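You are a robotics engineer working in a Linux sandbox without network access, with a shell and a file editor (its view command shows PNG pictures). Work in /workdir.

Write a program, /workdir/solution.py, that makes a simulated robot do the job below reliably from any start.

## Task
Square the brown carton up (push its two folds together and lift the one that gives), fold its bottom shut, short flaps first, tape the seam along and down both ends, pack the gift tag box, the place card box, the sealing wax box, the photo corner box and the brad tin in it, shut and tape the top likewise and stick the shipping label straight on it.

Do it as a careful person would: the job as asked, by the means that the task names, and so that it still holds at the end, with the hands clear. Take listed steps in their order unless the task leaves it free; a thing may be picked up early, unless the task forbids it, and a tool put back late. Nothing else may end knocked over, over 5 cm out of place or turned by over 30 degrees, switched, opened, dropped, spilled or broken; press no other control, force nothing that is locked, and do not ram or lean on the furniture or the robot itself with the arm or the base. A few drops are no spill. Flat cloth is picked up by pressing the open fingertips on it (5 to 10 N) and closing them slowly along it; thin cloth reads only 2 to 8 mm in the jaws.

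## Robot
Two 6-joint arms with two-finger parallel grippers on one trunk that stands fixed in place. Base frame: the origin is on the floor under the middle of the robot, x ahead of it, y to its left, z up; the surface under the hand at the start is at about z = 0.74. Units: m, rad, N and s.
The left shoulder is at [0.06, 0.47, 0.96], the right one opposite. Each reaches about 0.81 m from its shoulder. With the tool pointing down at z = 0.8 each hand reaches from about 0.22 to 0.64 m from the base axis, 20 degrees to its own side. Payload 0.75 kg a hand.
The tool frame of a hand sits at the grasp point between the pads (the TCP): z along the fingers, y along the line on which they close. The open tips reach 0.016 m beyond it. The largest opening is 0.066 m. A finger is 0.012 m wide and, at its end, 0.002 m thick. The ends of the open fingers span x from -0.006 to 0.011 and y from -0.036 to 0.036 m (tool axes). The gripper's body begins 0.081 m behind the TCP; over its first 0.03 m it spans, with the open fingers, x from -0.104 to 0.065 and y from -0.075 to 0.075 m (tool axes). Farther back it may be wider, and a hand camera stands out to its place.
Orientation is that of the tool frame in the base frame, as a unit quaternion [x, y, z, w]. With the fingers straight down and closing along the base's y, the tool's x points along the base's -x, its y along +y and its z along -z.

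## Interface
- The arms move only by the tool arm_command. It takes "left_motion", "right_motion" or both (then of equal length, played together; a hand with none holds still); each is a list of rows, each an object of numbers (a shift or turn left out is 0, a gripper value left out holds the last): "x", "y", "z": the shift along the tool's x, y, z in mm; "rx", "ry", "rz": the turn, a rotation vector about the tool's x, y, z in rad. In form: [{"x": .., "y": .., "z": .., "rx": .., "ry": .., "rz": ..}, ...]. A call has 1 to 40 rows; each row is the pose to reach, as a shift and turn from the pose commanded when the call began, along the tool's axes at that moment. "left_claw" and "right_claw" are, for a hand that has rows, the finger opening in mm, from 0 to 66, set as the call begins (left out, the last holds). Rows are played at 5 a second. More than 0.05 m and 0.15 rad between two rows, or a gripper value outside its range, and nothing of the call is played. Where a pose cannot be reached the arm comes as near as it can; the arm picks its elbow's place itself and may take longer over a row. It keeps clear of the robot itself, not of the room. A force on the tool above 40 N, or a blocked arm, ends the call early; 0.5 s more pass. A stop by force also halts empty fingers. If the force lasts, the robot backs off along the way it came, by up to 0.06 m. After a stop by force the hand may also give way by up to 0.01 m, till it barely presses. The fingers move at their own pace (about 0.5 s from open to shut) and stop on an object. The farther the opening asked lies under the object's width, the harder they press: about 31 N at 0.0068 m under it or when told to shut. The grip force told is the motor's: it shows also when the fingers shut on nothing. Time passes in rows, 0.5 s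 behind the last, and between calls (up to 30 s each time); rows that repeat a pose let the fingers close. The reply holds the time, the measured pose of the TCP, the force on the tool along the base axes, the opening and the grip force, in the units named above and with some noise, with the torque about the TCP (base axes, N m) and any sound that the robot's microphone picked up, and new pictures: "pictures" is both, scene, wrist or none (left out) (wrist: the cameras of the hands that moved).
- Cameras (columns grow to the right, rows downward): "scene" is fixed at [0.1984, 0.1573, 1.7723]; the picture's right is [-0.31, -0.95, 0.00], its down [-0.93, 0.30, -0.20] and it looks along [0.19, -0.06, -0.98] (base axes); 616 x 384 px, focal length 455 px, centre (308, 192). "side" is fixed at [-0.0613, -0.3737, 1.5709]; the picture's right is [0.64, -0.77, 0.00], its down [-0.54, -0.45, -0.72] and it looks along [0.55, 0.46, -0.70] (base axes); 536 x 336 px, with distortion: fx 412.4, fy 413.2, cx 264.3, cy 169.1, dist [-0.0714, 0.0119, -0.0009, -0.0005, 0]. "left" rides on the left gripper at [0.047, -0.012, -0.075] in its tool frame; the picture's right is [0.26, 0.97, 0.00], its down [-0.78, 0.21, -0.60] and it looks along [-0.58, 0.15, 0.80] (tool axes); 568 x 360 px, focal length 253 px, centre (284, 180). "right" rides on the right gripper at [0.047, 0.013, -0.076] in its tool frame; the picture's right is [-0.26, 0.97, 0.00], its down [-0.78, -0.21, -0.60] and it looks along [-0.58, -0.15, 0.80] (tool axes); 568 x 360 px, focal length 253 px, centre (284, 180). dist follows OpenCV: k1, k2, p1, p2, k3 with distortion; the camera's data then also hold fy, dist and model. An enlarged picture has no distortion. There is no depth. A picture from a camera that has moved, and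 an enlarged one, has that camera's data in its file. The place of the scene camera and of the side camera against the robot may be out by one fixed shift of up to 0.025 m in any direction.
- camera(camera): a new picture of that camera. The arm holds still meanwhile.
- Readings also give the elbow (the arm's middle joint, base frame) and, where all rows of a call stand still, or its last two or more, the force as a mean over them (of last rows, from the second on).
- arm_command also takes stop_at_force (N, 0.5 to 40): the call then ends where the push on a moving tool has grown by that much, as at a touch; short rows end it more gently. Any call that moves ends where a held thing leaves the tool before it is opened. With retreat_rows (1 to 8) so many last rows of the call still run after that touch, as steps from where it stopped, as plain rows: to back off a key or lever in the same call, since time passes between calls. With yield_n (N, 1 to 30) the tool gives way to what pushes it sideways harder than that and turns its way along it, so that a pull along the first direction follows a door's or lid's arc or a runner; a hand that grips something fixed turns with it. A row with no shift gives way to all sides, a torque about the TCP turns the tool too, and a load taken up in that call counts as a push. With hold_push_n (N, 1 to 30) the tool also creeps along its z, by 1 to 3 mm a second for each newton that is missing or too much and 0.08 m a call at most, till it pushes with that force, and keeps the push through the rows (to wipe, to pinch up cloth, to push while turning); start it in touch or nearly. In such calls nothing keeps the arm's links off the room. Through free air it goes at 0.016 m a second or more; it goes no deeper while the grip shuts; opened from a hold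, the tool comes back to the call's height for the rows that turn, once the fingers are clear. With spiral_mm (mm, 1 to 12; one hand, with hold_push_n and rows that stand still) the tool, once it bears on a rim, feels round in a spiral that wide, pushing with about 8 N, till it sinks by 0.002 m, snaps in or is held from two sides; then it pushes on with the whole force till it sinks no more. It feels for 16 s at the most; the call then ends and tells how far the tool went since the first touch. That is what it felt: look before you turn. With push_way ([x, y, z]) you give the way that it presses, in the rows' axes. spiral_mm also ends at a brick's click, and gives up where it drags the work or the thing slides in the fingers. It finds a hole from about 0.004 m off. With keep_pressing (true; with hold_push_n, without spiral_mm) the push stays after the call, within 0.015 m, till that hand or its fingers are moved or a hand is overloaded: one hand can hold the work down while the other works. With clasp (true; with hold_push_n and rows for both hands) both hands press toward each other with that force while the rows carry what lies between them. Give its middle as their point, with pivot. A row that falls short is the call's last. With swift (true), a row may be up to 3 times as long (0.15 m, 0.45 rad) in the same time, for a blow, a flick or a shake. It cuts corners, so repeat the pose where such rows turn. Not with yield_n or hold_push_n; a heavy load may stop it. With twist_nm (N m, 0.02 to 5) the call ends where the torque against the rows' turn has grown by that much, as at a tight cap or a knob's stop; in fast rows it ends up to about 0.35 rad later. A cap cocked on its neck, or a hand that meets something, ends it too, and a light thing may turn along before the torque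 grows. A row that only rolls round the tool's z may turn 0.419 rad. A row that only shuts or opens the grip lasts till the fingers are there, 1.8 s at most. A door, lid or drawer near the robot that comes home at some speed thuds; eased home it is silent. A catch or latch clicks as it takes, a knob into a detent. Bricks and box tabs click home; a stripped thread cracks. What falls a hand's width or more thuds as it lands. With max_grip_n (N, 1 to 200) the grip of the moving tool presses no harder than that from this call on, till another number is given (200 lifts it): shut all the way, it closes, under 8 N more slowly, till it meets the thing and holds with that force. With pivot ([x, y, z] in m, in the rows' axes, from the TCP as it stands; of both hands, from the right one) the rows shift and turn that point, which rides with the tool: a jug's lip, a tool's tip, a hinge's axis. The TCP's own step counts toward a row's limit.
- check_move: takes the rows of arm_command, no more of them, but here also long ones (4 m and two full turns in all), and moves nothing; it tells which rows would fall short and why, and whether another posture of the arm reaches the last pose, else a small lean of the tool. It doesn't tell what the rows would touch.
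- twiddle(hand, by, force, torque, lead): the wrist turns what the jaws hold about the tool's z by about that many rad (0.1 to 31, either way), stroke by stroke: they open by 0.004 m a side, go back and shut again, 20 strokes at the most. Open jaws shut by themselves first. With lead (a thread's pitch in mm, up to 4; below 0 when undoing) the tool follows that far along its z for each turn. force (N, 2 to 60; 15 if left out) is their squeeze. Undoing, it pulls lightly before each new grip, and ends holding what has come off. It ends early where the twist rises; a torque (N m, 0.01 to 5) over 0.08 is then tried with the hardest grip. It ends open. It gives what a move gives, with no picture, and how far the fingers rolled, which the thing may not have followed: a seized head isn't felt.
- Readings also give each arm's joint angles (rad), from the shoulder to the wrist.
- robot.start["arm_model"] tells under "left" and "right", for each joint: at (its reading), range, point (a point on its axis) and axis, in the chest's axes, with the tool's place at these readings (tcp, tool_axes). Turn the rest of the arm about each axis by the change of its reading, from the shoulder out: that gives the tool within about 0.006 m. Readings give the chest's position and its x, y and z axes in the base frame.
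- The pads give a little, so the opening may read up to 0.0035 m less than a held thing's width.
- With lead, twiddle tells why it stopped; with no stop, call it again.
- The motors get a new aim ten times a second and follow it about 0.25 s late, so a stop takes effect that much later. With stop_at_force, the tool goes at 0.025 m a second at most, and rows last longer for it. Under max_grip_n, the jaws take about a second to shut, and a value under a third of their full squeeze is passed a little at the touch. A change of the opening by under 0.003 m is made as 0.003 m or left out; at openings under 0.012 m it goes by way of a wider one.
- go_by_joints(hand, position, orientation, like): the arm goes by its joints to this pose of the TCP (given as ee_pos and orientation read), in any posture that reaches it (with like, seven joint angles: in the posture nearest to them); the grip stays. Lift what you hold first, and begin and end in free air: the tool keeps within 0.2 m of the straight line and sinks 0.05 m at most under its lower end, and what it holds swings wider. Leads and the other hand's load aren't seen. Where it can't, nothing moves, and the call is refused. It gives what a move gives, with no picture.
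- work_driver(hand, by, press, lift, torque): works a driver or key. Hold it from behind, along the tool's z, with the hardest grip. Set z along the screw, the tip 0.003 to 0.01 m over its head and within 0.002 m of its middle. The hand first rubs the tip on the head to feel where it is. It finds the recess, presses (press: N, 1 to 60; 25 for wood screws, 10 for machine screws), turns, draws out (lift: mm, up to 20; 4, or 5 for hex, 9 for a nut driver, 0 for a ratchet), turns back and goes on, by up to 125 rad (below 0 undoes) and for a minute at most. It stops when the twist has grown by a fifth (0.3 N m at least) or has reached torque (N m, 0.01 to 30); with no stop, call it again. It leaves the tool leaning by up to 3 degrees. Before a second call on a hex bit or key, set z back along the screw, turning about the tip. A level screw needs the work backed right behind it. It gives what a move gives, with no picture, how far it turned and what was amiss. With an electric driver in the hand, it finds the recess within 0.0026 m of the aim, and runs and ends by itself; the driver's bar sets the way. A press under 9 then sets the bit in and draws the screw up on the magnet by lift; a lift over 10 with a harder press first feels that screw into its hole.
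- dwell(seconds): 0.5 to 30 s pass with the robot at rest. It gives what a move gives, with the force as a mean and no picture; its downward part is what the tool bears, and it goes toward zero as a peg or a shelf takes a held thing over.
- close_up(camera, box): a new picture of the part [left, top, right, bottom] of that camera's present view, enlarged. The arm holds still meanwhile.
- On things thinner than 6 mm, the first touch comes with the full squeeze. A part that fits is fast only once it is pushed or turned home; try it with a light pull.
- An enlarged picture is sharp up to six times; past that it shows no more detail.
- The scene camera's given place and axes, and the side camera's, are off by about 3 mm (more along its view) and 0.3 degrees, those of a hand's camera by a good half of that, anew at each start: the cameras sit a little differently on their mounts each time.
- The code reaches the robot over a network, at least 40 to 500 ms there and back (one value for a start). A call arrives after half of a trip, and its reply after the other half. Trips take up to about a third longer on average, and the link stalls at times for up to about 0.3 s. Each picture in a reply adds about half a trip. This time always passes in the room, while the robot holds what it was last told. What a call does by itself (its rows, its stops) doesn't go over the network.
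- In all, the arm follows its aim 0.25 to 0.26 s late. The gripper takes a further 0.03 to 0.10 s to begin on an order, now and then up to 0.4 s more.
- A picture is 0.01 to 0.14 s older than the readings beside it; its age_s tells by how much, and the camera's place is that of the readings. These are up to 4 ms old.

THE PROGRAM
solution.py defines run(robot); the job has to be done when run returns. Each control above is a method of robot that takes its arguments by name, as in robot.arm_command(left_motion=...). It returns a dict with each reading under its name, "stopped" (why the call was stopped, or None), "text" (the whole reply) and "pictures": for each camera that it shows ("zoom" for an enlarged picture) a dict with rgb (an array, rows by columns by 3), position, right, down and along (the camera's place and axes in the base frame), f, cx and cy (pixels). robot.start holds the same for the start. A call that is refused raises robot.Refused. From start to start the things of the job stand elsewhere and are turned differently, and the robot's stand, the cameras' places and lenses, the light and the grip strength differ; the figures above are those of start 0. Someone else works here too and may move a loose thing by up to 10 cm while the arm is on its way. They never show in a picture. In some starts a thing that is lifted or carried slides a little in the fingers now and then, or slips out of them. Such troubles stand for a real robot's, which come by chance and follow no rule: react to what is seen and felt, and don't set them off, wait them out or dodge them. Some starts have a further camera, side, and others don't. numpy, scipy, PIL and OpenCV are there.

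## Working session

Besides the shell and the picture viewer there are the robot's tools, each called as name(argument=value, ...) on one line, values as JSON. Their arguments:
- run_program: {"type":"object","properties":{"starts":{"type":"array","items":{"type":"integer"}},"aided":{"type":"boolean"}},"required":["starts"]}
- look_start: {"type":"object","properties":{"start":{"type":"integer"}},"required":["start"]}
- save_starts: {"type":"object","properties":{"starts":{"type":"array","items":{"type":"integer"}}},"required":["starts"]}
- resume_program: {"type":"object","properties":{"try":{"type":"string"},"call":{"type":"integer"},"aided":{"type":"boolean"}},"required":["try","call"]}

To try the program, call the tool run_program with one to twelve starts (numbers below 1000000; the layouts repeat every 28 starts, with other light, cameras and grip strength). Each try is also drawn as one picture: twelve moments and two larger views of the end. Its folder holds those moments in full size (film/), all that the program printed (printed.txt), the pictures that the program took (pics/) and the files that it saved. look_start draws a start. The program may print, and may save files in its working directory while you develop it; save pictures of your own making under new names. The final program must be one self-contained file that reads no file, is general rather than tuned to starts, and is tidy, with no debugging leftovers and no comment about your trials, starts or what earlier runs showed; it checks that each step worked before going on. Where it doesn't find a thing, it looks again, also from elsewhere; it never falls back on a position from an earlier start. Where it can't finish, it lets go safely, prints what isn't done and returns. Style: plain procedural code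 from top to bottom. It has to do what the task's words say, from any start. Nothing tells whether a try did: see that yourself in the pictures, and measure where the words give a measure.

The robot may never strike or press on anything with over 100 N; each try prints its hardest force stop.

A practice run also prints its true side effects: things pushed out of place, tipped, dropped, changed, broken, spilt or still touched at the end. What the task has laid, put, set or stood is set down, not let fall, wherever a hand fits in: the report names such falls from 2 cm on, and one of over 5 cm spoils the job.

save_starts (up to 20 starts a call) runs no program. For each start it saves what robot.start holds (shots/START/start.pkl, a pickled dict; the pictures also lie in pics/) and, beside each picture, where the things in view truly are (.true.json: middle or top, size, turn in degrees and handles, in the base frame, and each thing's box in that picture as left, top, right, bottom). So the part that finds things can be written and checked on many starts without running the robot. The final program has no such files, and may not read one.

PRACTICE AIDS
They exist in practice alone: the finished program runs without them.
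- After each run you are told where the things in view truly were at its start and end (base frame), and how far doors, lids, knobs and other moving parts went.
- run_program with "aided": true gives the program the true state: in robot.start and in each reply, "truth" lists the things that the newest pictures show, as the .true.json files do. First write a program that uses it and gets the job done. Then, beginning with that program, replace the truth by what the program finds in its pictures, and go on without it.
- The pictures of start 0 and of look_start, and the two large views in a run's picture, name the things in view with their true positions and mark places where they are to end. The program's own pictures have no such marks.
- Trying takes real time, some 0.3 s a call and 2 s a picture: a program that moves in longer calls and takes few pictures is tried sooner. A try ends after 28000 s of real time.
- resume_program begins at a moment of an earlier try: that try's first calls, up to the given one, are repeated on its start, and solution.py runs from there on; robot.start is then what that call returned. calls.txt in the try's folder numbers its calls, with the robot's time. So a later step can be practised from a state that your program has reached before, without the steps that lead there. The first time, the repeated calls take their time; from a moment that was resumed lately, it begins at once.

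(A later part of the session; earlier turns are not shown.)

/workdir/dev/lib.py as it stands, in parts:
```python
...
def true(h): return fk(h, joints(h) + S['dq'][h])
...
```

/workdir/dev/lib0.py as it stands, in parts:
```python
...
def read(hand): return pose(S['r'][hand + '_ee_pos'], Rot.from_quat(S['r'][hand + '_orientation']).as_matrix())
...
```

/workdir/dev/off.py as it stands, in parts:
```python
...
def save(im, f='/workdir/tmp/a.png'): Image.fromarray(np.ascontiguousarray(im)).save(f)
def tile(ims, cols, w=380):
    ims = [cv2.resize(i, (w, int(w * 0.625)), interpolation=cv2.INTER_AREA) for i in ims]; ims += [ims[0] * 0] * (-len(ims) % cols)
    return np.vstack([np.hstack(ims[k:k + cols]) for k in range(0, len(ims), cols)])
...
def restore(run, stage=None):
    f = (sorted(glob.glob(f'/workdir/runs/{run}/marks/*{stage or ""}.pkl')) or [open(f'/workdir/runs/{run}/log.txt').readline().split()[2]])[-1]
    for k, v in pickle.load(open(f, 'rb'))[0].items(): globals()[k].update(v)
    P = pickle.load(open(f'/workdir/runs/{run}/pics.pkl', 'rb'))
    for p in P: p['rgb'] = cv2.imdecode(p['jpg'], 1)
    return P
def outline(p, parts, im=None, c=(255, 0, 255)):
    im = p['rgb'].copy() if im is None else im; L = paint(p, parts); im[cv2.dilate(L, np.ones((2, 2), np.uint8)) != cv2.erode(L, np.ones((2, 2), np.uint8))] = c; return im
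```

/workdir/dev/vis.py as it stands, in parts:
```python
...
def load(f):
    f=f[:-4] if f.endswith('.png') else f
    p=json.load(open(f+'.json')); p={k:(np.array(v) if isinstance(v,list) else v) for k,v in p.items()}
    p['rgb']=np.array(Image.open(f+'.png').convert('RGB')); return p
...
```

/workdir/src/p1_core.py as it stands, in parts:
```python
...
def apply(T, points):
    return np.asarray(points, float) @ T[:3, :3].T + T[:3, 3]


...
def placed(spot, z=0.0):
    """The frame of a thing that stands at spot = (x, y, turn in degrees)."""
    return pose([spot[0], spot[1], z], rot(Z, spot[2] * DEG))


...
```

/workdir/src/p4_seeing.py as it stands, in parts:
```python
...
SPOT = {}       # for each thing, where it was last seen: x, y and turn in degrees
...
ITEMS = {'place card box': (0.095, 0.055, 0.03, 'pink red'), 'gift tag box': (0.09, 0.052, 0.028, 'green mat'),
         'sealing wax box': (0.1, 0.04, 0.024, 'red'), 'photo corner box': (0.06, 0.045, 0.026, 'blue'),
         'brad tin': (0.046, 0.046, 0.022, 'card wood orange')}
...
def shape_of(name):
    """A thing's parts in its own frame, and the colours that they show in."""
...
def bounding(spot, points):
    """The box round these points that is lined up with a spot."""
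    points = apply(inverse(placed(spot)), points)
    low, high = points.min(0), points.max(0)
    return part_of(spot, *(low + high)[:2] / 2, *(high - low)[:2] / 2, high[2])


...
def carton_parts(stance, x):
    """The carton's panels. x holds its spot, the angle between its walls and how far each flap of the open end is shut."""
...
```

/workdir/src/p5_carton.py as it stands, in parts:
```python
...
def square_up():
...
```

```bash
cd /workdir; cat runs/141_start70/log.txt | cut -c1-170; grep -n "" runs/141_start70/moves.txt | sed -n '/ 1[0-9][0-9]\.[0-9] /p' | awk '$0 ~ /^[0-9]+: *1[4-7]/' | cut -c1-140 | head -40
```

```text
  70 resumed /workdir/runs/128_start70/marks/00069.5_look_round.pkl 69.5
  70 MARK look_round call 43 real 23
  70 tape gun scene 1 [ 447 -188] -6.0 m0.97
  70 label scene 3 [ 441 -368] -23.0 m0.72
  70 tray scene 4 [427 386] 0.0 m0.90
  70 carton 5 flat [468  88] 97.5 [90  0  0  0  0] m0.97 d [28 38] 
  70 carton 6 flat [468  88] 97.5 [90  0  0  0  0] m0.97 d [0 0] 
  70 MARK square_up call 50 real 29
  70 carton 7 flat [468  88] 97.8 [90  0  0  0  0] m0.97 d [0 0] 
  83 carton 8 flat [468  87] 98.0 [90  0  0  0  0] m0.56 d [ 1 -1] 
  92 carton 9 flat [377  60] 97.2 [90  0  0  0  0] m0.56 d [ 7 -1] 
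  96 carton 10 flat [377  61] 97.2 [90  0  0  0  0] m0.55 d [-1  1] 
 104 carton 11 flat [373  62] 97.2 [90  0  0  0  0] m0.56 d [3 0] 
 110 carton 12 flat [373  60] 97.2 [90  0  0  0  0] m0.93 d [-1 -1] 
 140 carton 13 lying [376 125] 105.2 [72  2 -4 -1  3] m0.92 d [10  3] 
 140 carton 13 lying [373 148] 105.7 [57  1 10 -8  2] m0.88 d [ 8 26] 
 140 carton 13 lying [380 181] 104.2 [36  7  9 -8 -2] m0.74 d [14 60] 
 140 carton 13 lying [372 209] 104.2 [ 8  7  3 -5 -2] m0.64 d [ 7 88] 
 140 MARK stand_on_top call 88 real 62
 152 carton 14 lying [377 126] 104.7 [72  0 -2 -1  0] m0.92 d [1 2] 
 156 FAILED stand_on_top stand_on_top Failed something is in the way beside the carton ['stand_on_top:1467', 'turn_over:1432']
 181 carton 15 lying [377 126] 104.7 [72  0 -2 -4  0] m0.92 d [0 0] 
 206 carton 16 lying [378 142] 71.7 [ 73  37   1 -11   4] m0.08 d [ 1 16] 
 206 carton 16 inverted [390 145] 89.5 [90 -1  1  3  3] m0.55 d [-10  -1] 
 206 carton 17 inverted [391 145] 89.5 [90 -1  2  2  3] m0.56 d [1 0] 
 206 MARK fold_shut call 119 real 89
 206 DONE []
43: 152.3 93 l [341 270 973] err [-2.4 -1.2 -0.8] push [0. 0. 0.] F [1. 1. 4.] w45.7
44: 152.3 93 r [426 -41 973] err [-0.6  1.7  1.6] push [0. 0. 0.] F [-11.  -7.   4.] w46.0
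45: 155.2 95 l [345 254 853] err [1.2 0.5 0.3] push [0. 0. 0.] F [-2.  2.  8.] w45.7
46: 155.2 95 r [421 -26 853] err [ 1.4  3.4 12.5] push [0. 0. 0.] F [-11.  -8.  16.] w46.0
47: 156.5 96 l [337 272 853] err [ 0.2 -1.   0.5] push [0. 0. 0.] F [ 6. -1.  3.] w45.7
48: 156.5 96 r [423 -45 853] err [ 1.   4.9 12.5] push [0. 0. 0.] F [11. 10. -2.] w46.0
49: 158.4 97 r [ 424  -41 1000] err [-1.3 -5.5 10.6] push [0. 0. 0.] F [-1. -0. -6.] w46.0
50: 165.0 100 l [337 271 994] err [-1.5  1.   0.7] push [0. 0. 0.] F [-2. -1. -8.] w45.7
```

```bash
cd /workdir; sed -n '20,75p' runs/141_start70/moves.txt | cut -c1-140; tail -45 runs/141_start70/calls.txt | cut -c1-160 | head -30
```

```text
 101.4 68 r [377  -8 757] err [ 6.4 -5.  -0.7] push [-0. -0. -6.] F [12. 11.  4.] w0.0
 102.3 69 l [363 127 757] err [ 2.1  7.9 -2.4] push [-0. -0. -6.] F [-4. 13. 14.] w0.0
 102.3 69 r [370  -3 757] err [11.9 -9.2 -0.7] push [-0. -0. -6.] F [ 9. -0.  7.] w0.0
 103.9 70 l [363 127 837] err [-0.1 -0.5 -0.3] push [0. 0. 0.] F [ 0.  1. -7.] w0.0
 103.9 70 r [370  -3 837] err [0.  0.7 1. ] push [0. 0. 0.] F [-0. -1. -6.] w0.0
 110.1 74 l [325 249 822] err [-0.8  0.1  0.5] push [0. 0. 0.] F [ 7. -4. -5.] w0.0
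 110.1 74 r [ 373 -132  829] err [ 1.4 -0.3  0.8] push [0. 0. 0.] F [ 9.  7. -5.] w0.0
 112.4 76 l [325 249 756] err [-1.5  2.4 -1.2] push [0. 0. 0.] F [-4.  3.  5.] w0.0
 112.4 76 r [ 373 -132  763] err [-0.4 -2.4 -0.3] push [0. 0. 0.] F [-2. -2.  5.] w0.0
 113.9 77 l [325 249 742] err [2.2 0.5 3. ] push [0. 0. 0.] F [-5.  4.  5.] w0.0
 113.9 77 r [ 373 -132  750] err [-0.8 -1.2  0.5] push [0. 0. 0.] F [-5. -4.  5.] w0.0
 115.0 78 l [325 249 742] err [3.  0.1 0.7] push [0. 0. 0.] F [-4.  2.  5.] w0.0
 115.9 79 l [325 249 742] err [ 1.5  0.7 -0.4] push [0. 0. 0.] F [-5.  2.  5.] w0.0
 115.9 79 r [ 373 -132  750] err [-0.  -0.4  0.4] push [0. 0. 0.] F [-3. -2.  5.] w0.0
 117.7 80 l [325 233 743] err [ 0.2  4.5 -2.8] push [0. 0. 0.] F [-8. 11. 10.] w0.0
 119.2 81 l [321 222 745] err [ 5.2 13.  -4.3] push [0. 0. 0.] F [-3. 22.  4.] w0.0
 119.2 81 r [ 364 -119  753] err [ 11.3 -15.6  -3.9] push [0. 0. 0.] F [  1. -18.  -1.] w0.0
 121.9 82 l [323 229 744] err [ 3.2  4.3 -0.9] push [0. 0. 0.] F [-2.  7.  3.] w0.0
 121.9 82 r [ 366 -110  808] err [  8.9 -10.1   1.8] push [0. 0. 0.] F [  0. -10.  -7.] w0.0
 127.2 83 l [325 233 746] err [ 1.   6.2 -3.4] push [0. 0. 0.] F [  5.   8. -10.] w0.0
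 127.2 83 r [350  34 889] err [ 10.6 -11.4  -4.1] push [0. 0. 0.] F [ -9. -24.   0.] w0.0
 130.4 84 l [307 372 926] err [-0.5 -0.4 -0.5] push [0. 0. 0.] F [ 1. -0. -7.] w0.0
 135.8 85 r [356   2 938] err [-0.3  0.4  1.1] push [0. 0. 0.] F [ 8. 11. -3.] w0.0
 152.3 93 l [341 270 973] err [-2.4 -1.2 -0.8] push [0. 0. 0.] F [1. 1. 4.] w45.7
 152.3 93 r [426 -41 973] err [-0.6  1.7  1.6] push [0. 0. 0.] F [-11.  -7.   4.] w46.0
 155.2 95 l [345 254 853] err [1.2 0.5 0.3] push [0. 0. 0.] F [-2.  2.  8.] w45.7
 155.2 95 r [421 -26 853] err [ 1.4  3.4 12.5] push [0. 0. 0.] F [-11.  -8.  16.] w46.0
 156.5 96 l [337 272 853] err [ 0.2 -1.   0.5] push [0. 0. 0.] F [ 6. -1.  3.] w45.7
 156.5 96 r [423 -45 853] err [ 1.   4.9 12.5] push [0. 0. 0.] F [11. 10. -2.] w46.0
 158.4 97 r [ 424  -41 1000] err [-1.3 -5.5 10.6] push [0. 0. 0.] F [-1. -0. -6.] w46.0
 165.0 100 l [337 271 994] err [-1.5  1.   0.7] push [0. 0. 0.] F [-2. -1. -8.] w45.7
 180.9 107 l [343 272 973] err [-1.8 -0.5 -0.9] push [0. 0. 0.] F [1. 0. 5.] w45.7
 180.9 107 r [425 -40 973] err [-0.7  0.9 -0.2] push [0. 0. 0.] F [-10.  -5.   2.] w46.0
 183.8 109 l [347 256 853] err [1.1 0.  0.1] push [0. 0. 0.] F [-3.  2.  8.] w45.7
 183.8 109 r [421 -24 853] err [-0.5 -0.  -0.4] push [0. 0. 0.] F [-9. -5.  6.] w46.0
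 186.2 110 l [358 218 853] err [4.6 6.1 0.5] push [0. 0. 0.] F [-10.  16.  -5.] w45.5
 186.2 110 r [411  14 853] err [14.5 -8.5  4.2] push [0. 0. 0.] F [ -8. -19.  10.] w46.2
 191.6 111 l [425 251 916] err [ 3.4  7.1 -2.2] push [0. 0. 0.] F [-9. 10.  3.] w45.7
 191.6 111 r [425  41 916] err [ 12.1 -10.4  -6.1] push [0. 0. 0.] F [-10. -21.   2.] w45.7
 194.8 112 l [425 284 860] err [ 0.2 -0.6  0.1] push [0. 0. 0.] F [-8. -2.  4.] w45.7
 194.8 112 r [425   8 860] err [-1.7  0.3 -2.3] push [0. 0. 0.] F [ 8.  9. -9.] w46.0
 196.6 113 l [425 299 990] err [-0.8 -0.8  0.5] push [0. 0. 0.] F [ 1. -1. -6.] w45.7
 196.6 113 r [425  -7 990] err [-0.8  0.6 -2.3] push [0. 0. 0.] F [ 1.  0. -6.] w46.0
75 110.3 s close_up
76 112.4 s arm_command
77 113.9 s arm_command
78 115.0 s arm_command
79 115.9 s arm_command
80 117.7 s arm_command
81 119.2 s arm_command
82 121.9 s arm_command
83 127.2 s arm_command
84 130.4 s arm_command
85 135.8 s arm_command
86 137.6 s go_by_joints
87 140.4 s go_by_joints
88 140.6 s close_up
89 143.9 s go_by_joints
90 146.3 s go_by_joints
91 148.7 s go_by_joints
92 151.0 s go_by_joints
93 152.3 s arm_command
94 152.6 s close_up
95 155.2 s arm_command
96 156.5 s arm_command
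97 158.4 s arm_command
98 160.8 s go_by_joints
99 163.3 s go_by_joints
100 165.0 s arm_command
101 167.5 s go_by_joints
102 169.9 s go_by_joints
103 172.4 s go_by_joints
104 174.8 s go_by_joints
```

View /workdir/runs/141_start70/film.png

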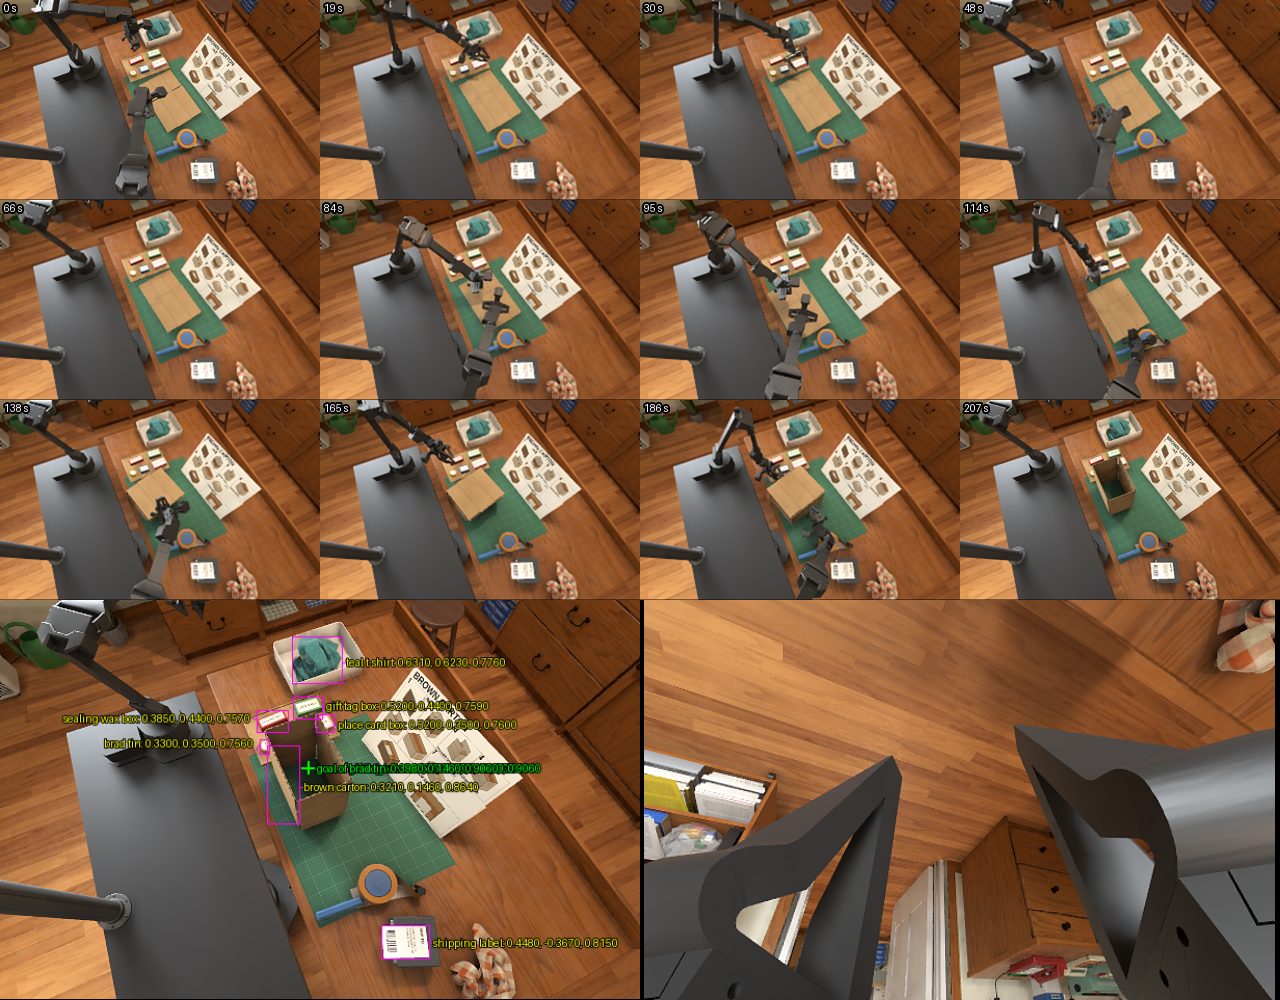

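resume_program(try="128_start67", call=43)

```text
start 67: the program ran to its end; ended at 495 s after 266 calls; force stops 1, the hardest at 40 N; side effects: none; picture: runs/142_start67/film.png
truly, at the start (base frame, m): brown carton middle [0.43, 0.09, 0.742], turned -90.0 degrees; gift tag box middle [0.304, 0.262, 0.759], turned 87.0 degrees; brown carton inside top [0.388, 0.09, 0.818], turned -90.0 degrees; place card box middle [0.304, 0.352, 0.76], turned 93.0 degrees; sealing wax box middle [0.439, 0.262, 0.757], turned 93.0 degrees; photo corner box middle [0.414, 0.352, 0.758], turned 87.0 degrees; brad tin middle [0.494, 0.352, 0.756], turned 90.0 degrees; shipping label middle [0.369, -0.461, 0.815], turned -60.0 degrees; brown carton back bottom flap middle [0.344, -0.06, 0.751], turned to 0.0 degrees (shut 90.0, open 0.0); brown carton back wall middle [0.43, -0.06, 0.751], turned to 178.0 degrees (shut 90.0, open 0.0); order tray middle [0.389, 0.307, 0.745], turned 90.0 degrees; brown carton front bottom flap middle [0.344, 0.09, 0.742], turned to 0.0 degrees (shut 90.0, open 0.0); brown carton back top flap middle [0.517, -0.06, 0.751], turned to 0.0 degrees (shut 90.0, open 0.0); brown carton left bottom flap middle [0.348, 0.125, 0.748], turned to 0.0 degrees (shut 90.0, open 0.0); blue tape gun middle [0.453, -0.246, 0.769], turned 17.0 degrees; brown carton left wall middle [0.43, 0.125, 0.748], turned to 2.0 degrees (shut 90.0, open 0.0)
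truly, at the end (base frame, m): brown carton middle [0.313, 0.066, 0.864], turned -89.0 degrees; gift tag box middle [0.302, 0.276, 0.759], turned 85.0 degrees; brown carton inside top [0.39, 0.067, 0.906], turned -89.0 degrees; place card box middle [0.305, 0.365, 0.76], turned 91.0 degrees; sealing wax box middle [0.44, 0.273, 0.757], turned 90.0 degrees; photo corner box middle [0.414, 0.361, 0.758], turned 85.0 degrees; brad tin middle [0.494, 0.359, 0.756], turned 88.0 degrees; shipping label middle [0.369, -0.461, 0.815], turned -60.0 degrees; label feeder middle [0.391, -0.448, 0.777], turned -60.0 degrees
truly, parts that move: brown carton back bottom flap turns from 90 (shut) to 0 (open) degrees: 0 at the start, 0 to 0.1 on the way, 0.1 at the end; brown carton back wall turns from 90 (shut) to 0 (open) degrees: 178 at the start, 56.4 to 178 on the way, 92 at the end; brown carton front bottom flap turns from 90 (shut) to 0 (open) degrees: 0 at the start, 0 to 0.3 on the way, 0.1 at the end; brown carton back top flap turns from 90 (shut) to 0 (open) degrees: 0 at the start, 0 to 0.1 on the way, 0.1 at the end; brown carton left bottom flap turns from 90 (shut) to 0 (open) degrees: 0 at the start, 0 to 0 on the way, -0 at the end; brown carton left wall turns from 90 (shut) to 0 (open) degrees: 2 at the start, 2 to 123.6 on the way, 88 at the end; brown carton front top flap turns from 90 (shut) to 0 (open) degrees: 0 at the start, 0 to 0.1 on the way, 0 at the end; brown carton left top flap turns from 90 (shut) to 0 (open) degrees: 0 at the start, 0 to 0 on the way, -0 at the end
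FAILED square_up square_up Failed stopped in row 23 (right hand): the force on the tool passed its limit at 40 N ( ['square_up:1400', 'open_out:1368', 'go:445', 'play:2487', 'play:403', 'carry_on:416']
DONE []
```

```bash
cd /workdir; cat runs/142_start67/log.txt | cut -c1-150 | tail -22
```

```text
 390 carton 34 lying [411   7] 89.1 [38 -8  0 12 12] m0.96 d [ 15 -47] 
 390 carton 34 lying [415   5] 89.6 [34  3  1  5  3] m0.96 d [ 19 -49] 
 390 carton 34 lying [417   3] 89.6 [30  5  2 -1  1] m0.95 d [ 21 -51] 
 390 carton 35 lying [415   5] 89.6 [34  2  1  5  3] m0.96 d [0 0] 
 399 carton 36 lying [416   5] 89.6 [34  4  1  3  2] m0.96 d [0 0] 
 423 carton 37 lying [402   6] 91.6 [ 50 -12  -5  27 -39] m0.95 d [-13 -48] 
 423 carton 37 lying [412  -4] 90.6 [38 -7  1 11 11] m0.95 d [ -3 -58] 
 423 carton 37 lying [418  -9] 91.1 [30  4  1 -5  0] m0.94 d [  3 -63] 
 423 carton 37 lying [418  -9] 91.6 [29  5 -1 -4  0] m0.94 d [  3 -63] 
 423 carton 38 lying [418  -8] 91.1 [30  4  1 -5  2] m0.94 d [0 1] 
 431 carton 39 lying [417  -7] 91.1 [32  5  2  1  2] m0.95 d [-1  1] 
 455 carton 40 lying [417  41] 90.3 [77  3 -1  0  0] m0.98 d [ 0 -6] 
 455 carton 40 lying [418  40] 90.3 [76 -2  0 -3  3] m0.97 d [ 1 -6] 
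 455 carton 40 lying [418  72] 91.1 [ 38  -1 -11  -3  -8] m0.74 d [ 1 26] 
 455 carton 40 lying [422  72] 93.1 [ 32   6 -12  -3  -2] m0.74 d [ 5 26] 
 455 MARK stand_on_top call 297 real 255
 468 carton 41 lying [417  41] 90.6 [77  2 -2 -2  0] m0.98 d [0 0] 
 494 carton 42 lying [394  53] 86.6 [83 48  4 52 31] m0.37 d [-23  13] 
 494 carton 42 inverted [390  64] 91.0 [88 -2  4  4  0] m0.93 d [-10   1] 
 494 carton 43 inverted [390  64] 91.2 [88 -2  4  4  0] m0.93 d [0 0] 
 494 MARK fold_shut call 315 real 279
 494 DONE []
```

```bash
cd /workdir; awk '!seen[$1 $3]++ || $2!="carton"' runs/142_start67/log.txt | cut -c1-150 | head -50
```

```text
  67 resumed /workdir/runs/128_start67/marks/00067.2_square_up.pkl 67.2
  67 MARK square_up call 49 real 25
  67 carton 0 flat [433  14] 90.5 [90  0  0  0  0] m0.98 d [1 1] 
  79 carton 1 flat [432  13] 90.2 [90  0  0  0  0] m0.64 d [-1 -1] 
  86 carton 2 flat [398  52] 88.8 [90  0  0  0  0] m0.63 d [ 9 24] 
  90 carton 3 flat [398  30] 88.8 [90  0  0  0  0] m0.64 d [  0 -22] 
  90 carton 4 flat [398  52] 88.8 [90  0  0  0  0] m0.64 d [ 0 22] 
  95 carton 5 flat [399  48] 88.8 [90  0  0  0  0] m0.64 d [ 0 -4] 
 102 carton 6 flat [391   1] 87.1 [90  0  0  0  0] m0.60 d [  2 -27] 
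 106 carton 7 flat [391   2] 86.6 [90  0  0  0  0] m0.62 d [0 1] 
 114 carton 8 flat [394  56] 87.3 [90  0  0  0  0] m0.63 d [ 5 27] 
 120 carton 9 flat [394  47] 87.3 [90  0  0  0  0] m0.99 d [ 0 -8] 
 149 carton 10 flat [395  12] 90.1 [90  0  0  0  0] m0.98 d [  1 -36] 
 156 carton 11 flat [394  13] 90.1 [90  0  0  0  0] m0.63 d [0 1] 
 164 carton 12 flat [395  53] 88.6 [90  0  0  0  0] m0.63 d [ 6 25] 
 168 carton 13 flat [394  30] 88.6 [90  0  0  0  0] m0.64 d [ -1 -23] 
 168 carton 14 flat [396  53] 88.6 [90  0  0  0  0] m0.64 d [ 2 23] 
 172 carton 15 flat [395  54] 88.6 [90  0  0  0  0] m0.64 d [0 1] 
 180 carton 16 flat [390   1] 86.8 [90  0  0  0  0] m0.60 d [  1 -28] 
 184 carton 17 flat [390   2] 86.8 [90  0  0  0  0] m0.62 d [0 2] 
 192 carton 18 flat [391  54] 88.3 [90  0  0  0  0] m0.64 d [ 2 26] 
 197 carton 19 flat [390  51] 88.3 [90  0  0  0  0] m0.99 d [-1 -4] 
 228 carton 20 flat [389  17] 90.3 [90  0  0  0  0] m0.98 d [ -1 -34] 
 234 carton 21 flat [390  18] 90.3 [90  0  0  0  0] m0.98 d [0 1] 
 246 carton 22 flat [390  18] 90.3 [90  0  0  0  0] m0.98 d [0 0] 
 253 carton 23 flat [390  17] 90.3 [90  0  0  0  0] m0.98 d [-1 -1] 
 289 carton 24 flat [385 -16] 98.8 [90  0  0  0  0] m0.95 d [ -5 -33] 
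 297 carton 25 flat [385 -18] 98.3 [90  0  0  0  0] m0.61 d [ 0 -2] 
 304 carton 26 flat [396  24] 89.1 [90  0  0  0  0] m0.62 d [ 6 -5] 
 310 carton 27 flat [396  24] 89.1 [90  0  0  0  0] m0.98 d [0 0] 
 321 carton 28 flat [396  24] 89.1 [90  0  0  0  0] m0.98 d [0 0] 
 327 carton 29 flat [396  24] 89.1 [90  0  0  0  0] m0.98 d [0 0] 
 338 carton 30 flat [396  24] 89.1 [90  0  0  0  0] m0.98 d [0 0] 
 345 carton 31 flat [396  24] 89.1 [90  0  0  0  0] m0.98 d [0 0] 
 356 carton 32 flat [396  24] 89.1 [90  0  0  0  0] m0.98 d [0 0] 
 363 carton 33 flat [396  24] 89.1 [90  0  0  0  0] m0.98 d [0 0] 
 379 STOP arm_command stopped in row 23 (right hand): the force on the tool passed its limit at 4 l [384 193 741] F[0 2 0] r [379 -54 895] F[6 4 3]
 381 FAILED square_up square_up Failed stopped in row 23 (right hand): the force on the tool passed its limit at 40 N ( ['square_up:1400', 'open_out:1
 390 carton 34 lying [404  15] 90.1 [ 48  -4  -4  24 -28] m0.95 d [  8 -39] 
 390 carton 35 lying [415   5] 89.6 [34  2  1  5  3] m0.96 d [0 0] 
 399 carton 36 lying [416   5] 89.6 [34  4  1  3  2] m0.96 d [0 0] 
 423 carton 37 lying [402   6] 91.6 [ 50 -12  -5  27 -39] m0.95 d [-13 -48] 
 423 carton 38 lying [418  -8] 91.1 [30  4  1 -5  2] m0.94 d [0 1] 
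 431 carton 39 lying [417  -7] 91.1 [32  5  2  1  2] m0.95 d [-1  1] 
 455 carton 40 lying [417  41] 90.3 [77  3 -1  0  0] m0.98 d [ 0 -6] 
 455 MARK stand_on_top call 297 real 255
 468 carton 41 lying [417  41] 90.6 [77  2 -2 -2  0] m0.98 d [0 0] 
 494 carton 42 lying [394  53] 86.6 [83 48  4 52 31] m0.37 d [-23  13] 
 494 carton 43 inverted [390  64] 91.2 [88 -2  4  4  0] m0.93 d [0 0] 
 494 MARK fold_shut call 315 real 279
```

```bash
cd /workdir; awk '$1>100 && $1<215' runs/142_start67/moves.txt | cut -c1-120 | sed 's/push \[0. 0. 0.\] //' | head -70
```

```text
 100.7 75 l [390  88 757] err [ 6.2 14.8 -4.7] push [-0. -0. -6.] F [-6. 20. 19.] w0.0
 100.7 75 r [384 -41 757] err [ 2.9 -2.6 -1.6] push [-0. -0. -6.] F [9. 8. 6.] w0.0
 102.2 76 l [390  88 837] err [-1.  -0.5  0.2] F [-2.  2. -7.] w0.0
 102.2 76 r [384 -41 837] err [ 1.7 -0.6  0.3] F [ 0. -1. -8.] w0.0
 106.3 80 l [395  71 817] err [ 0.8 -0.3 -0.6] F [-6.  8.  2.] w0.0
 106.3 80 r [388 -69 817] err [ 0.8 -0.1  1.2] F [ 6.  8. -4.] w0.0
 107.9 82 l [395  71 769] err [-0.9 -2.3  2.4] F [ 3. -2.  4.] w0.0
 107.9 82 r [388 -69 769] err [ 0.3 -1.3  0.9] F [2. 2. 4.] w0.0
 109.2 83 l [395  71 757] err [-6.   3.8 -4.5] push [-0. -0. -6.] F [-5.  7. 23.] w0.0
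 109.2 83 r [388 -69 757] err [-3.1 -4.8 -1.9] push [-0. -0. -6.] F [-6. -9. 27.] w0.0
 111.5 84 l [393  98 757] err [-3.9 -0.3 -3. ] push [-0. -0. -6.] F [  4. -10.   4.] w0.0
 111.5 84 r [386 -41 757] err [ 4.6 -9.  -1.5] push [-0. -0. -6.] F [ -9. -20.  23.] w0.0
 112.4 85 l [396  99 757] err [-4.7  2.3 -4.1] push [-0. -0. -6.] F [-10.   7.  10.] w0.0
 112.4 85 r [381 -33 757] err [  8.3 -12.8  -1.7] push [-0. -0. -6.] F [ -6. -20.  20.] w0.0
 114.0 86 l [396  99 837] err [ 0.3  1.6 -0.2] F [-2.  1. -7.] w0.0
 114.0 86 r [381 -33 837] err [-1.6 -0.1  2.2] F [-2. -0. -7.] w0.0
 119.5 90 l [378 249 822] err [-1.2 -0.5  0.7] F [ 7. -4. -5.] w0.0
 119.5 90 r [ 360 -135  829] err [-0.2 -0.5  0.5] F [ 9.  7. -4.] w0.0
 121.7 92 l [378 249 756] err [-1.   1.9  0.3] F [-4.  2.  5.] w0.0
 121.7 92 r [ 360 -135  763] err [ 1.5 -1.6 -0.8] F [2. 2. 4.] w0.0
 123.0 93 l [378 249 742] err [1.6 0.7 2. ] F [-7.  2.  6.] w0.0
 123.0 93 r [ 360 -135  750] err [ 0.8 -1.2  2.4] F [-3. -4.  6.] w0.0
 123.9 94 l [378 249 742] err [1.6 0.7 2. ] F [-7.  2.  5.] w0.0
 123.9 94 r [ 360 -135  750] err [ 0.8 -2.1  0.1] F [-6. -4.  4.] w0.0
 125.6 95 l [375 233 743] err [ 2.9 -0.1  2.4] F [-6.  4.  5.] w0.0
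 127.2 96 l [370 223 744] err [4.5 1.5 0.4] F [ 4.  3. -4.] w0.0
 127.2 96 r [ 354 -121  755] err [ 1.1 -1.3 -1.8] F [-0. -1. -6.] w0.0
 128.6 97 l [377 235 743] err [ 2.4 -1.7  2.6] F [-8.  2.  5.] w0.0
 128.6 97 r [ 359 -133  751] err [-0.4  1.4  1.2] F [2. 3. 2.] w0.0
 130.3 98 r [ 360 -138  764] err [-0.2 -1.   0. ] F [ 6.  6. -8.] w0.0
 131.6 99 r [ 360 -135  750] err [0.7 1.2 3.3] F [-6. -6.  6.] w0.0
 132.7 100 r [ 360 -135  750] err [1.4 1.8 1.2] F [-2. -3.  5.] w0.0
 133.6 101 r [ 360 -135  750] err [ 1.5  1.  -0.3] F [-6. -4.  5.] w0.0
 135.2 102 l [370 223 744] err [4.2 0.4 0.6] F [10. -1. -7.] w0.0
 135.2 102 r [ 354 -121  752] err [-0.2  0.2 -1. ] F [-6. -7.  4.] w0.0
 137.7 103 l [373 229 743] err [ 3.1 -0.8  4.3] F [-5.  0.  0.] w0.0
 137.7 103 r [ 357 -113  807] err [ 0.4 -0.6 -0.6] F [-1.  0. -7.] w0.0
 140.1 104 l [374 231 743] err [ 4.1 -2.   5.1] F [-2. -0.  1.] w0.0
 140.1 104 r [ 358 -129  751] err [-0.8  1.4 -1. ] F [-2.  0.  6.] w0.0
 141.4 105 l [382 245 742] err [ 1.1 -4.1  3.4] F [-10.   1.   6.] w0.0
 141.4 105 r [ 364 -143  749] err [-3.   6.2  0.6] F [4. 9. 4.] w0.0
 144.1 106 l [379 259 828] err [2.8 0.1 2.3] F [-0.  1. -8.] w0.0
 144.1 106 r [ 363 -158  835] err [-0.2 -0.4 -1.6] F [-2.  0. -6.] w0.0
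 156.5 112 l [395  82 817] err [ 0.6 -1.9 -0. ] F [-5.  5.  3.] w0.0
 156.5 112 r [395 -58 817] err [-0.   0.8 -0.5] F [-5. -5.  3.] w0.0
 158.1 114 l [395  82 769] err [-2.   1.7 -0. ] F [ 3. -2.  4.] w0.0
 158.1 114 r [395 -58 769] err [-2.1 -0.7 -0.8] F [1. 1. 4.] w0.0
 159.2 115 l [395  82 757] err [-5.2  6.3 -5. ] push [-0. -0. -6.] F [-4.  7. 21.] w0.0
 159.2 115 r [395 -58 757] err [-5.  -4.9 -1.7] push [-0. -0. -6.] F [-4. -6. 26.] w0.0
 161.6 116 l [393  98 757] err [-4.  1. -4.] push [-0. -0. -6.] F [-1. -1.  7.] w0.0
 161.6 116 r [386 -41 757] err [  7.4 -10.1  -1.6] push [-0. -0. -6.] F [ 2. -7. 18.] w0.0
 162.7 117 l [397  97 757] err [-5.9  2.6 -4.4] push [-0. -0. -6.] F [-16.  15.  22.] w0.0
 162.7 117 r [379 -32 757] err [ 13.1 -15.3  -0.8] push [-0. -0. -6.] F [  0. -18.  20.] w0.0
 164.2 118 l [397  97 837] err [ 1.5  0.1 -2.6] F [-2.  2. -7.] w0.0
 164.2 118 r [379 -32 837] err [ 0.   0.7 -1. ] F [-1. -1. -7.] w0.0
 168.2 122 l [397 123 817] err [ 1.1 -0.4  2. ] F [ 7. -9. -4.] w0.0
 168.2 122 r [393 -17 817] err [ 0.  -1.1 -1.4] F [-6. -9.  2.] w0.0
 172.4 127 l [398 123 817] err [ 1.1 -0.   3. ] F [-0. -1. -4.] w0.0
 172.4 127 r [394 -17 817] err [ 0.3 -0.7 -0.7] F [-4. -6.  2.] w0.0
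 174.1 129 l [398 123 769] err [ 1.   0.8 -2. ] F [ 2. -3.  4.] w0.0
 174.1 129 r [394 -17 769] err [ 0.  -1.3  1.3] F [1. 3. 3.] w0.0
 175.2 130 l [398 123 757] err [-4.   7.4 -5.5] push [-0. -0. -6.] F [-7.  7. 19.] w0.0
 175.2 130 r [394 -17 757] err [-2.7 -6.2 -2.2] push [-0. -0. -6.] F [-6. -6. 22.] w0.0
 177.5 131 l [393  98 757] err [ 2.5 10.5 -4.6] push [-0. -0. -6.] F [-8. 16. 18.] w0.0
 177.5 131 r [386 -41 757] err [ 1.2 -1.4 -0.5] push [-0. -0. -6.] F [ 8. 11.  5.] w0.0
 178.4 132 l [390  88 757] err [ 5.5 15.3 -3.8] push [-0. -0. -6.] F [-4. 19. 17.] w0.0
 178.4 132 r [385 -40 757] err [ 1.6 -2.6 -0.8] push [-0. -0. -6.] F [6. 6. 8.] w0.0
 179.9 133 l [390  88 837] err [ 1.2 -0.9  2.1] F [-1.  2. -7.] w0.0
 179.9 133 r [385 -40 837] err [ 1.5 -0.6 -0.5] F [-0. -1. -7.] w0.0
 183.9 137 l [394  71 817] err [-0.1 -0.3 -0.9] F [-6.  8.  3.] w0.0
```

```bash
cd /workdir; head -12 runs/128_start67/log.txt | cut -c1-150; cat > tmp/r2.py <<'EOF'
exec(open('/workdir/dev/off.py').read())
P = restore('128_start67', 'square_up'); print({k: np.round(v,3) for k,v in SPOT.items()})
p=[p for p in P if p['stage']=='look_round'][4]
im0 = outline(p, [(k, apply(placed(SPOT['tray']), q)) for k, q in shape_of('tray')[0]])
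P = pickle.load(open('/workdir/runs/142_start67/pics.pkl','rb'))
for p in P: p['rgb'] = cv2.imdecode(p['jpg'], 1)
ims=[im0]+[outline(P[n], carton_parts('flat', np.r_[s,90,0,0,0,0])) for n,s in ((2,(.398,.052,88.8)),(9,(.394,.047,87.3)),(10,(.395,.012,90.1)))]
save(tile(ims,2,600))
EOF
python3 tmp/r2.py
```

```text
  67 offsets [ 0.1  0.4 -0.2 -0.1 -0.9  1.2] [-0.3  0.1  0.1  1.   0.1  0.9] mat [0.489 0.001]
  67 MARK look_round call 43 real 48
  67 tape gun scene 15 [ 486 -224] 18.0 m0.98
  67 label scene 17 [ 371 -461] 30.2 m0.85
  67 tray scene 18 [414 374] -20.0 m0.98
  67 carton 19 flat [433  13] 90.5 [90  0  0  0  0] m0.98 d [-17  13] 
  67 MARK square_up call 49 real 56
  83 carton 20 flat [432  13] 90.2 [90  0  0  0  0] m0.64 d [0 0] 
  91 carton 21 flat [398  54] 88.8 [90  0  0  0  0] m0.63 d [ 8 26] 
  95 carton 22 flat [397  31] 88.8 [90  0  0  0  0] m0.64 d [  0 -23] 
  95 carton 23 flat [397  29] 88.8 [90  0  0  0  0] m0.64 d [ 0 -2] 
 100 carton 24 flat [397  29] 88.8 [90  0  0  0  0] m0.99 d [0 0] 
{'tape gun': array([ 0.486, -0.224, 18.   ]), 'label': array([ 0.371, -0.461, 30.25 ]), 'place card box': array([0.306, 0.352, 2.   ]), 'gift tag box': array([ 0.306,  0.262, -3.   ]), 'sealing wax box': array([0.441, 0.261, 2.5  ]), 'photo corner box': array([ 0.415,  0.351, -3.   ]), 'brad tin': array([0.494, 0.349, 8.   ]), 'tray': array([  0.414,   0.374, -20.   ]), 'carton': array([ 0.433,  0.013, 90.5  , 90.   ,  0.   ,  0.   ,  0.   ,  0.   ])}
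```

View /workdir/tmp/a.png

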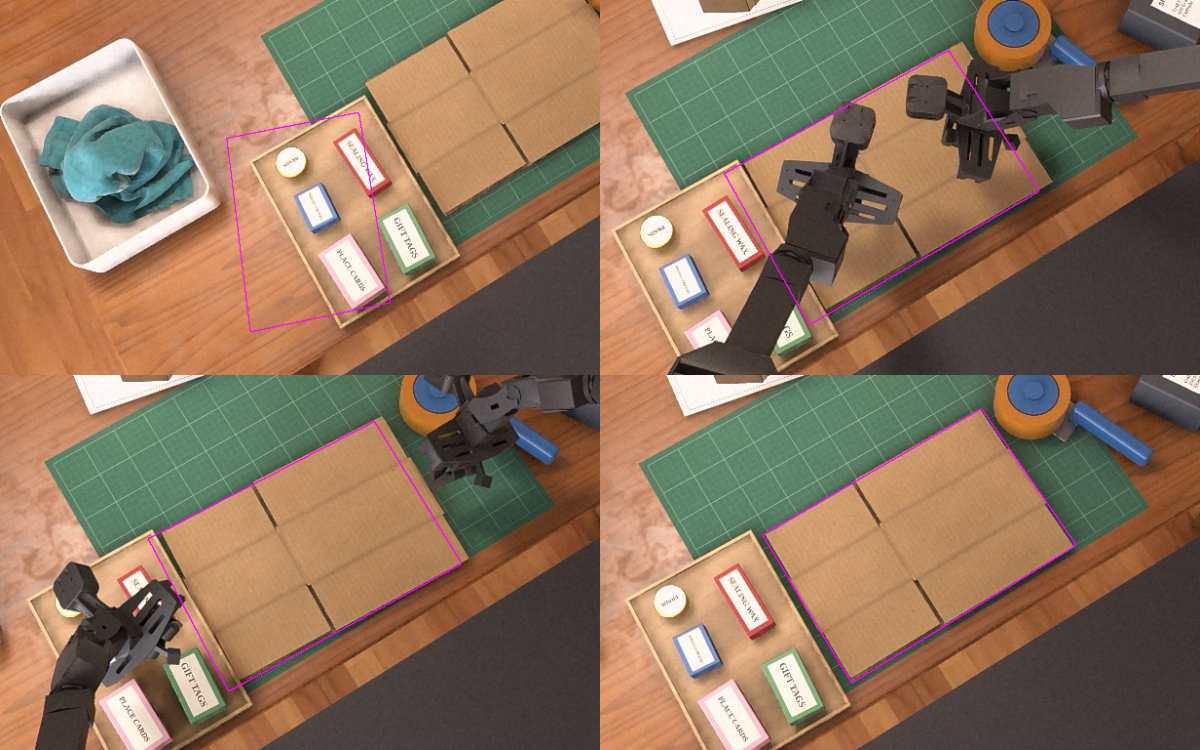

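```bash
cd /workdir; cat dev/lay.py; cat > tmp/r3.py <<'EOF'
exec(open('/workdir/dev/off.py').read())
exec(open('/workdir/dev/lay.py').read())
import os
for f in sorted(glob.glob('/workdir/runs/1[12]*/marks/*square_up.pkl')):
    run = f.split('/')[3]; n = int(run.split('start')[1])
    S = pickle.load(open(f,'rb'))[0]['SPOT']
    t = [x for x in __import__('json').load(open(glob.glob(f'/workdir/shots/{n%28}/pics/*scene.true.json')[0])) if x['name']=='order tray'] if 0 else None
    turn = np.median([S[k][2] for k in ITEMS if k!='brad tin'])
    pts = np.vstack([apply(placed(S[k]), shape_of(k)[0][0][1]) for k in ITEMS])
    b = bounding((0,0,turn), pts)
    print(run, np.round(S['tray']*[1000,1000,1]), np.round(np.array(b[0])*[1000,1000,1]), np.round(np.array(b[1:3])*1000), np.round((S['tray']-b[0])*[1000,1000,1]))
EOF
python3 tmp/r3.py; ls shots | head -40 | tr '\n' ' '; ls shots/5 shots/5/pics
```

```text
exec(open('/workdir/dev/off.py').read())
import json
def truth(i):
    D={}
    for f in glob.glob(f'/workdir/shots/{i}/pics/*.true.json'):
        d=json.load(open(f)); D.update({t['name']:t for t in (d if isinstance(d,list) else d['things'])})
    return D
def layout(i):
    "fill SPOT/BLOCKS from the truth of a saved start"
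    D=truth(i); BLOCKS.clear(); SPOT.clear(); PLACE.clear(); STATE['taped']=False
    BLOCKS['table'] = [((0.9, 0, 0), 0.8, 2.0, TABLE)]
    BLOCKS['trunk'] = [((-0.2, 0, 0), 0.37, 0.62, 0.833)] + [((*s[:2], 0), 0.075, 0.075, 1.0) for s in SHOULDER.values()]
    if 'order tray' not in D:
        c=np.mean([D[n]['centre'] for n in ITEMS if n in D],0); D['order tray']=dict(centre=c,yaw=0)
    if 'blue tape gun' not in D:
        c=D['order tray']['centre']; r=np.random.RandomState(i); D['blue tape gun']=dict(yaw=r.uniform(-15,15),handles=[[c[0]-0.085+r.uniform(-.02,.02),c[1]-0.615+r.uniform(-.015,.015),0.769]])
    g=D['blue tape gun']; h=np.array(g['handles'][0]); R=frame(-Z,-heading(g['yaw'])); remember('tape gun',np.r_[(h+R@[0.106-0.235,0.06-0.033,0])[:2],g['yaw']])
    t=D['order tray']; remember('tray',np.r_[t['centre'][:2],wrap(t['yaw'],90)])
    l=D.get('shipping label')
    if l: remember('label',np.r_[l['centre'][:2],wrap(l['yaw']+90*(l['size'][1]>l['size'][0]),180)])
    for n in ITEMS:
        if n in D: remember(n,np.r_[D[n]['centre'][:2],wrap(D[n]['yaw']+90*(D[n]['size'][1]>D[n]['size'][0]),180)])
    CAMERA.clear(); s=pickle.load(open(f'/workdir/shots/{i}/start.pkl','rb')); p=conv('scene',s['pictures']['scene']); balance_on_mat([p]); CAMERA['scene']['whole']=p
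    STATE['mat']=np.array([0.475+0.05*round((t['centre'][0]-0.435)/0.05),t['centre'][1]-0.345]); find_leaflet()
    for h in SIDE: ARM[h]['q']=HOME.copy()
    return D
110_start0 [443. 372.  -4.] [445. 371.  -4.] [132.  74.] [-2.  1.  0.]
110_start1 [431. 290.   4.] [437. 285.   2.] [132.  75.] [-7.  5.  2.]
110_start2 [418. 395.   0.] [418. 386.   2.] [131.  74.] [ 0.  9. -2.]
110_start3 [437. 401.   2.] [441. 388.   1.] [131.  74.] [-3. 13.  1.]
113_start1 [437. 286.   2.] [438. 285.   1.] [131.  75.] [-2.  0.  0.]
113_start10 [533. 378.   4.] [532. 377.   4.] [132.  74.] [ 1.  1. -1.]
113_start11 [389. 311.   2.] [389. 311.   0.] [132.  75.] [1. 1. 2.]
113_start12 [434. 328.  -0.] [437. 329.  -1.] [131.  74.] [-3. -1.  0.]
113_start14 [430. 401.   0.] [432. 395.  -0.] [130.  74.] [-2.  6.  0.]
113_start15 [437. 392.   0.] [439. 390.  -0.] [131.  74.] [-2.  2.  0.]
113_start3 [433. 396.   4.] [439. 386.   2.] [131.  74.] [-6. 10.  2.]
113_start4 [442. 345.   0.] [443. 343.   1.] [131.  74.] [-1.  2. -1.]
113_start6 [495. 280.   0.] [497. 281.  -0.] [132.  74.] [-3. -0.  0.]
113_start7 [390. 286.   0.] [391. 285.  -1.] [132.  74.] [-2.  1.  1.]
113_start8 [491. 447.   0.] [493. 447.  -1.] [133.  75.] [-2. -0.  1.]
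113_start9 [495. 290.   1.] [497. 289.   1.] [131.  74.] [-2.  1. -0.]
116_start0 [443. 371.  -4.] [445. 370.  -3.] [132.  74.] [-1.  1. -1.]
116_start1 [436. 285.   2.] [438. 286.   1.] [131.  75.] [-2. -0.  0.]
116_start10 [533. 378.   4.] [533. 377.   4.] [132.  74.] [-0.  1.  0.]
116_start12 [434. 328.   0.] [436. 328.  -0.] [132.  74.] [-2.  0.  0.]
116_start13 [487. 336.   0.] [489. 344.  -0.] [132.  75.] [-2. -8.  0.]
116_start18 [432. 331.  -2.] [429. 333.  -2.] [133.  75.] [ 2. -2. -0.]
116_start19 [533. 243.   0.] [536. 244.   0.] [131.  75.] [-3. -1. -0.]
116_start2 [418. 394.   2.] [420. 385.   3.] [131.  74.] [-2.  8. -1.]
116_start5 [393. 383. -16.] [430. 344.   0.] [132.  73.] [-36.  39. -16.]
116_start6 [495. 280.   0.] [497. 281.  -0.] [132.  74.] [-3. -0.  0.]
116_start8 [491. 445.   0.] [492. 447.   0.] [133.  73.] [-1. -2. -0.]
116_start9 [495. 290.   1.] [498. 289.   1.] [131.  74.] [-2.  1. -0.]
119_start16 [434. 388.   2.] [435. 387.   2.] [132.  74.] [-1.  1. -0.]
119_start17 [484. 332.   2.] [482. 332.   2.] [132.  74.] [1. 0. 0.]
119_start19 [536. 244.   0.] [538. 242.   0.] [130.  73.] [-2.  1. -0.]
119_start20 [474. 320. -12.] [480. 285.   0.] [131.  74.] [ -6.  35. -12.]
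119_start21 [473. 431.   3.] [476. 431.   3.] [131.  74.] [-3. -0. -0.]
119_start22 [432. 344.   0.] [435. 342.   0.] [132.  75.] [-3.  2.  0.]
119_start23 [436. 336.   0.] [437. 343.   0.] [132.  74.] [-2. -7. -0.]
119_start24 [485. 344.   0.] [486. 342.  -0.] [133.  74.] [-1.  2.  0.]
119_start25 [489. 243.   0.] [489. 244.  -1.] [130.  73.] [ 0. -1.  1.]
119_start26 [442. 393.  -1.] [445. 391.  -1.] [130.  74.] [-3.  2. -0.]
119_start27 [484. 289.  -3.] [483. 289.  -3.] [133.  74.] [ 0. -0.  0.]
119_start9 [495. 291.   1.] [498. 289.   2.] [131.  74.] [-2.  1. -0.]
128_start56 [428. 398.  10.] [446. 371.  -4.] [131.  74.] [-18.  27.  13.]
128_start59 [440. 392.   0.] [440. 386.   2.] [130.  74.] [ 0.  6. -2.]
128_start60 [442. 345.   0.] [443. 344.   0.] [132.  74.] [-0.  1.  0.]
128_start63 [391. 337. -10.] [390. 284.   0.] [131.  74.] [  1.  53. -10.]
128_start66 [531. 378.   4.] [533. 378.   4.] [132.  74.] [-2. -0.  0.]
128_start67 [414. 374. -20.] [388. 307.  -0.] [131.  74.] [ 26.  67. -20.]
128_start70 [427. 386.   0.] [428. 394.   0.] [132.  74.] [-2. -8. -0.]
128_start71 [437. 391.   0.] [439. 389.   0.] [131.  73.] [-2.  2. -0.]
128_start78 [432. 344.  -0.] [433. 345.   0.] [132.  75.] [-2. -1. -1.]
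128_start81 [490. 243.  -0.] [492. 243.  -0.] [132.  74.] [-2. -0.  0.]
0 1 10 11 12 13 14 15 16 17 18 19 2 20 21 22 23 24 25 26 27 28 29 3 30 31 32 33 34 35 36 37 38 39 4 5 6 7 8 9 shots/5:
pics
start.pkl

shots/5/pics:
000_left.json
000_left.png
000_left.true.json
000_right.json
000_right.png
000_right.true.json
000_scene.json
000_scene.png
000_scene.true.json
000_side.json
000_side.png
000_side.true.json
```

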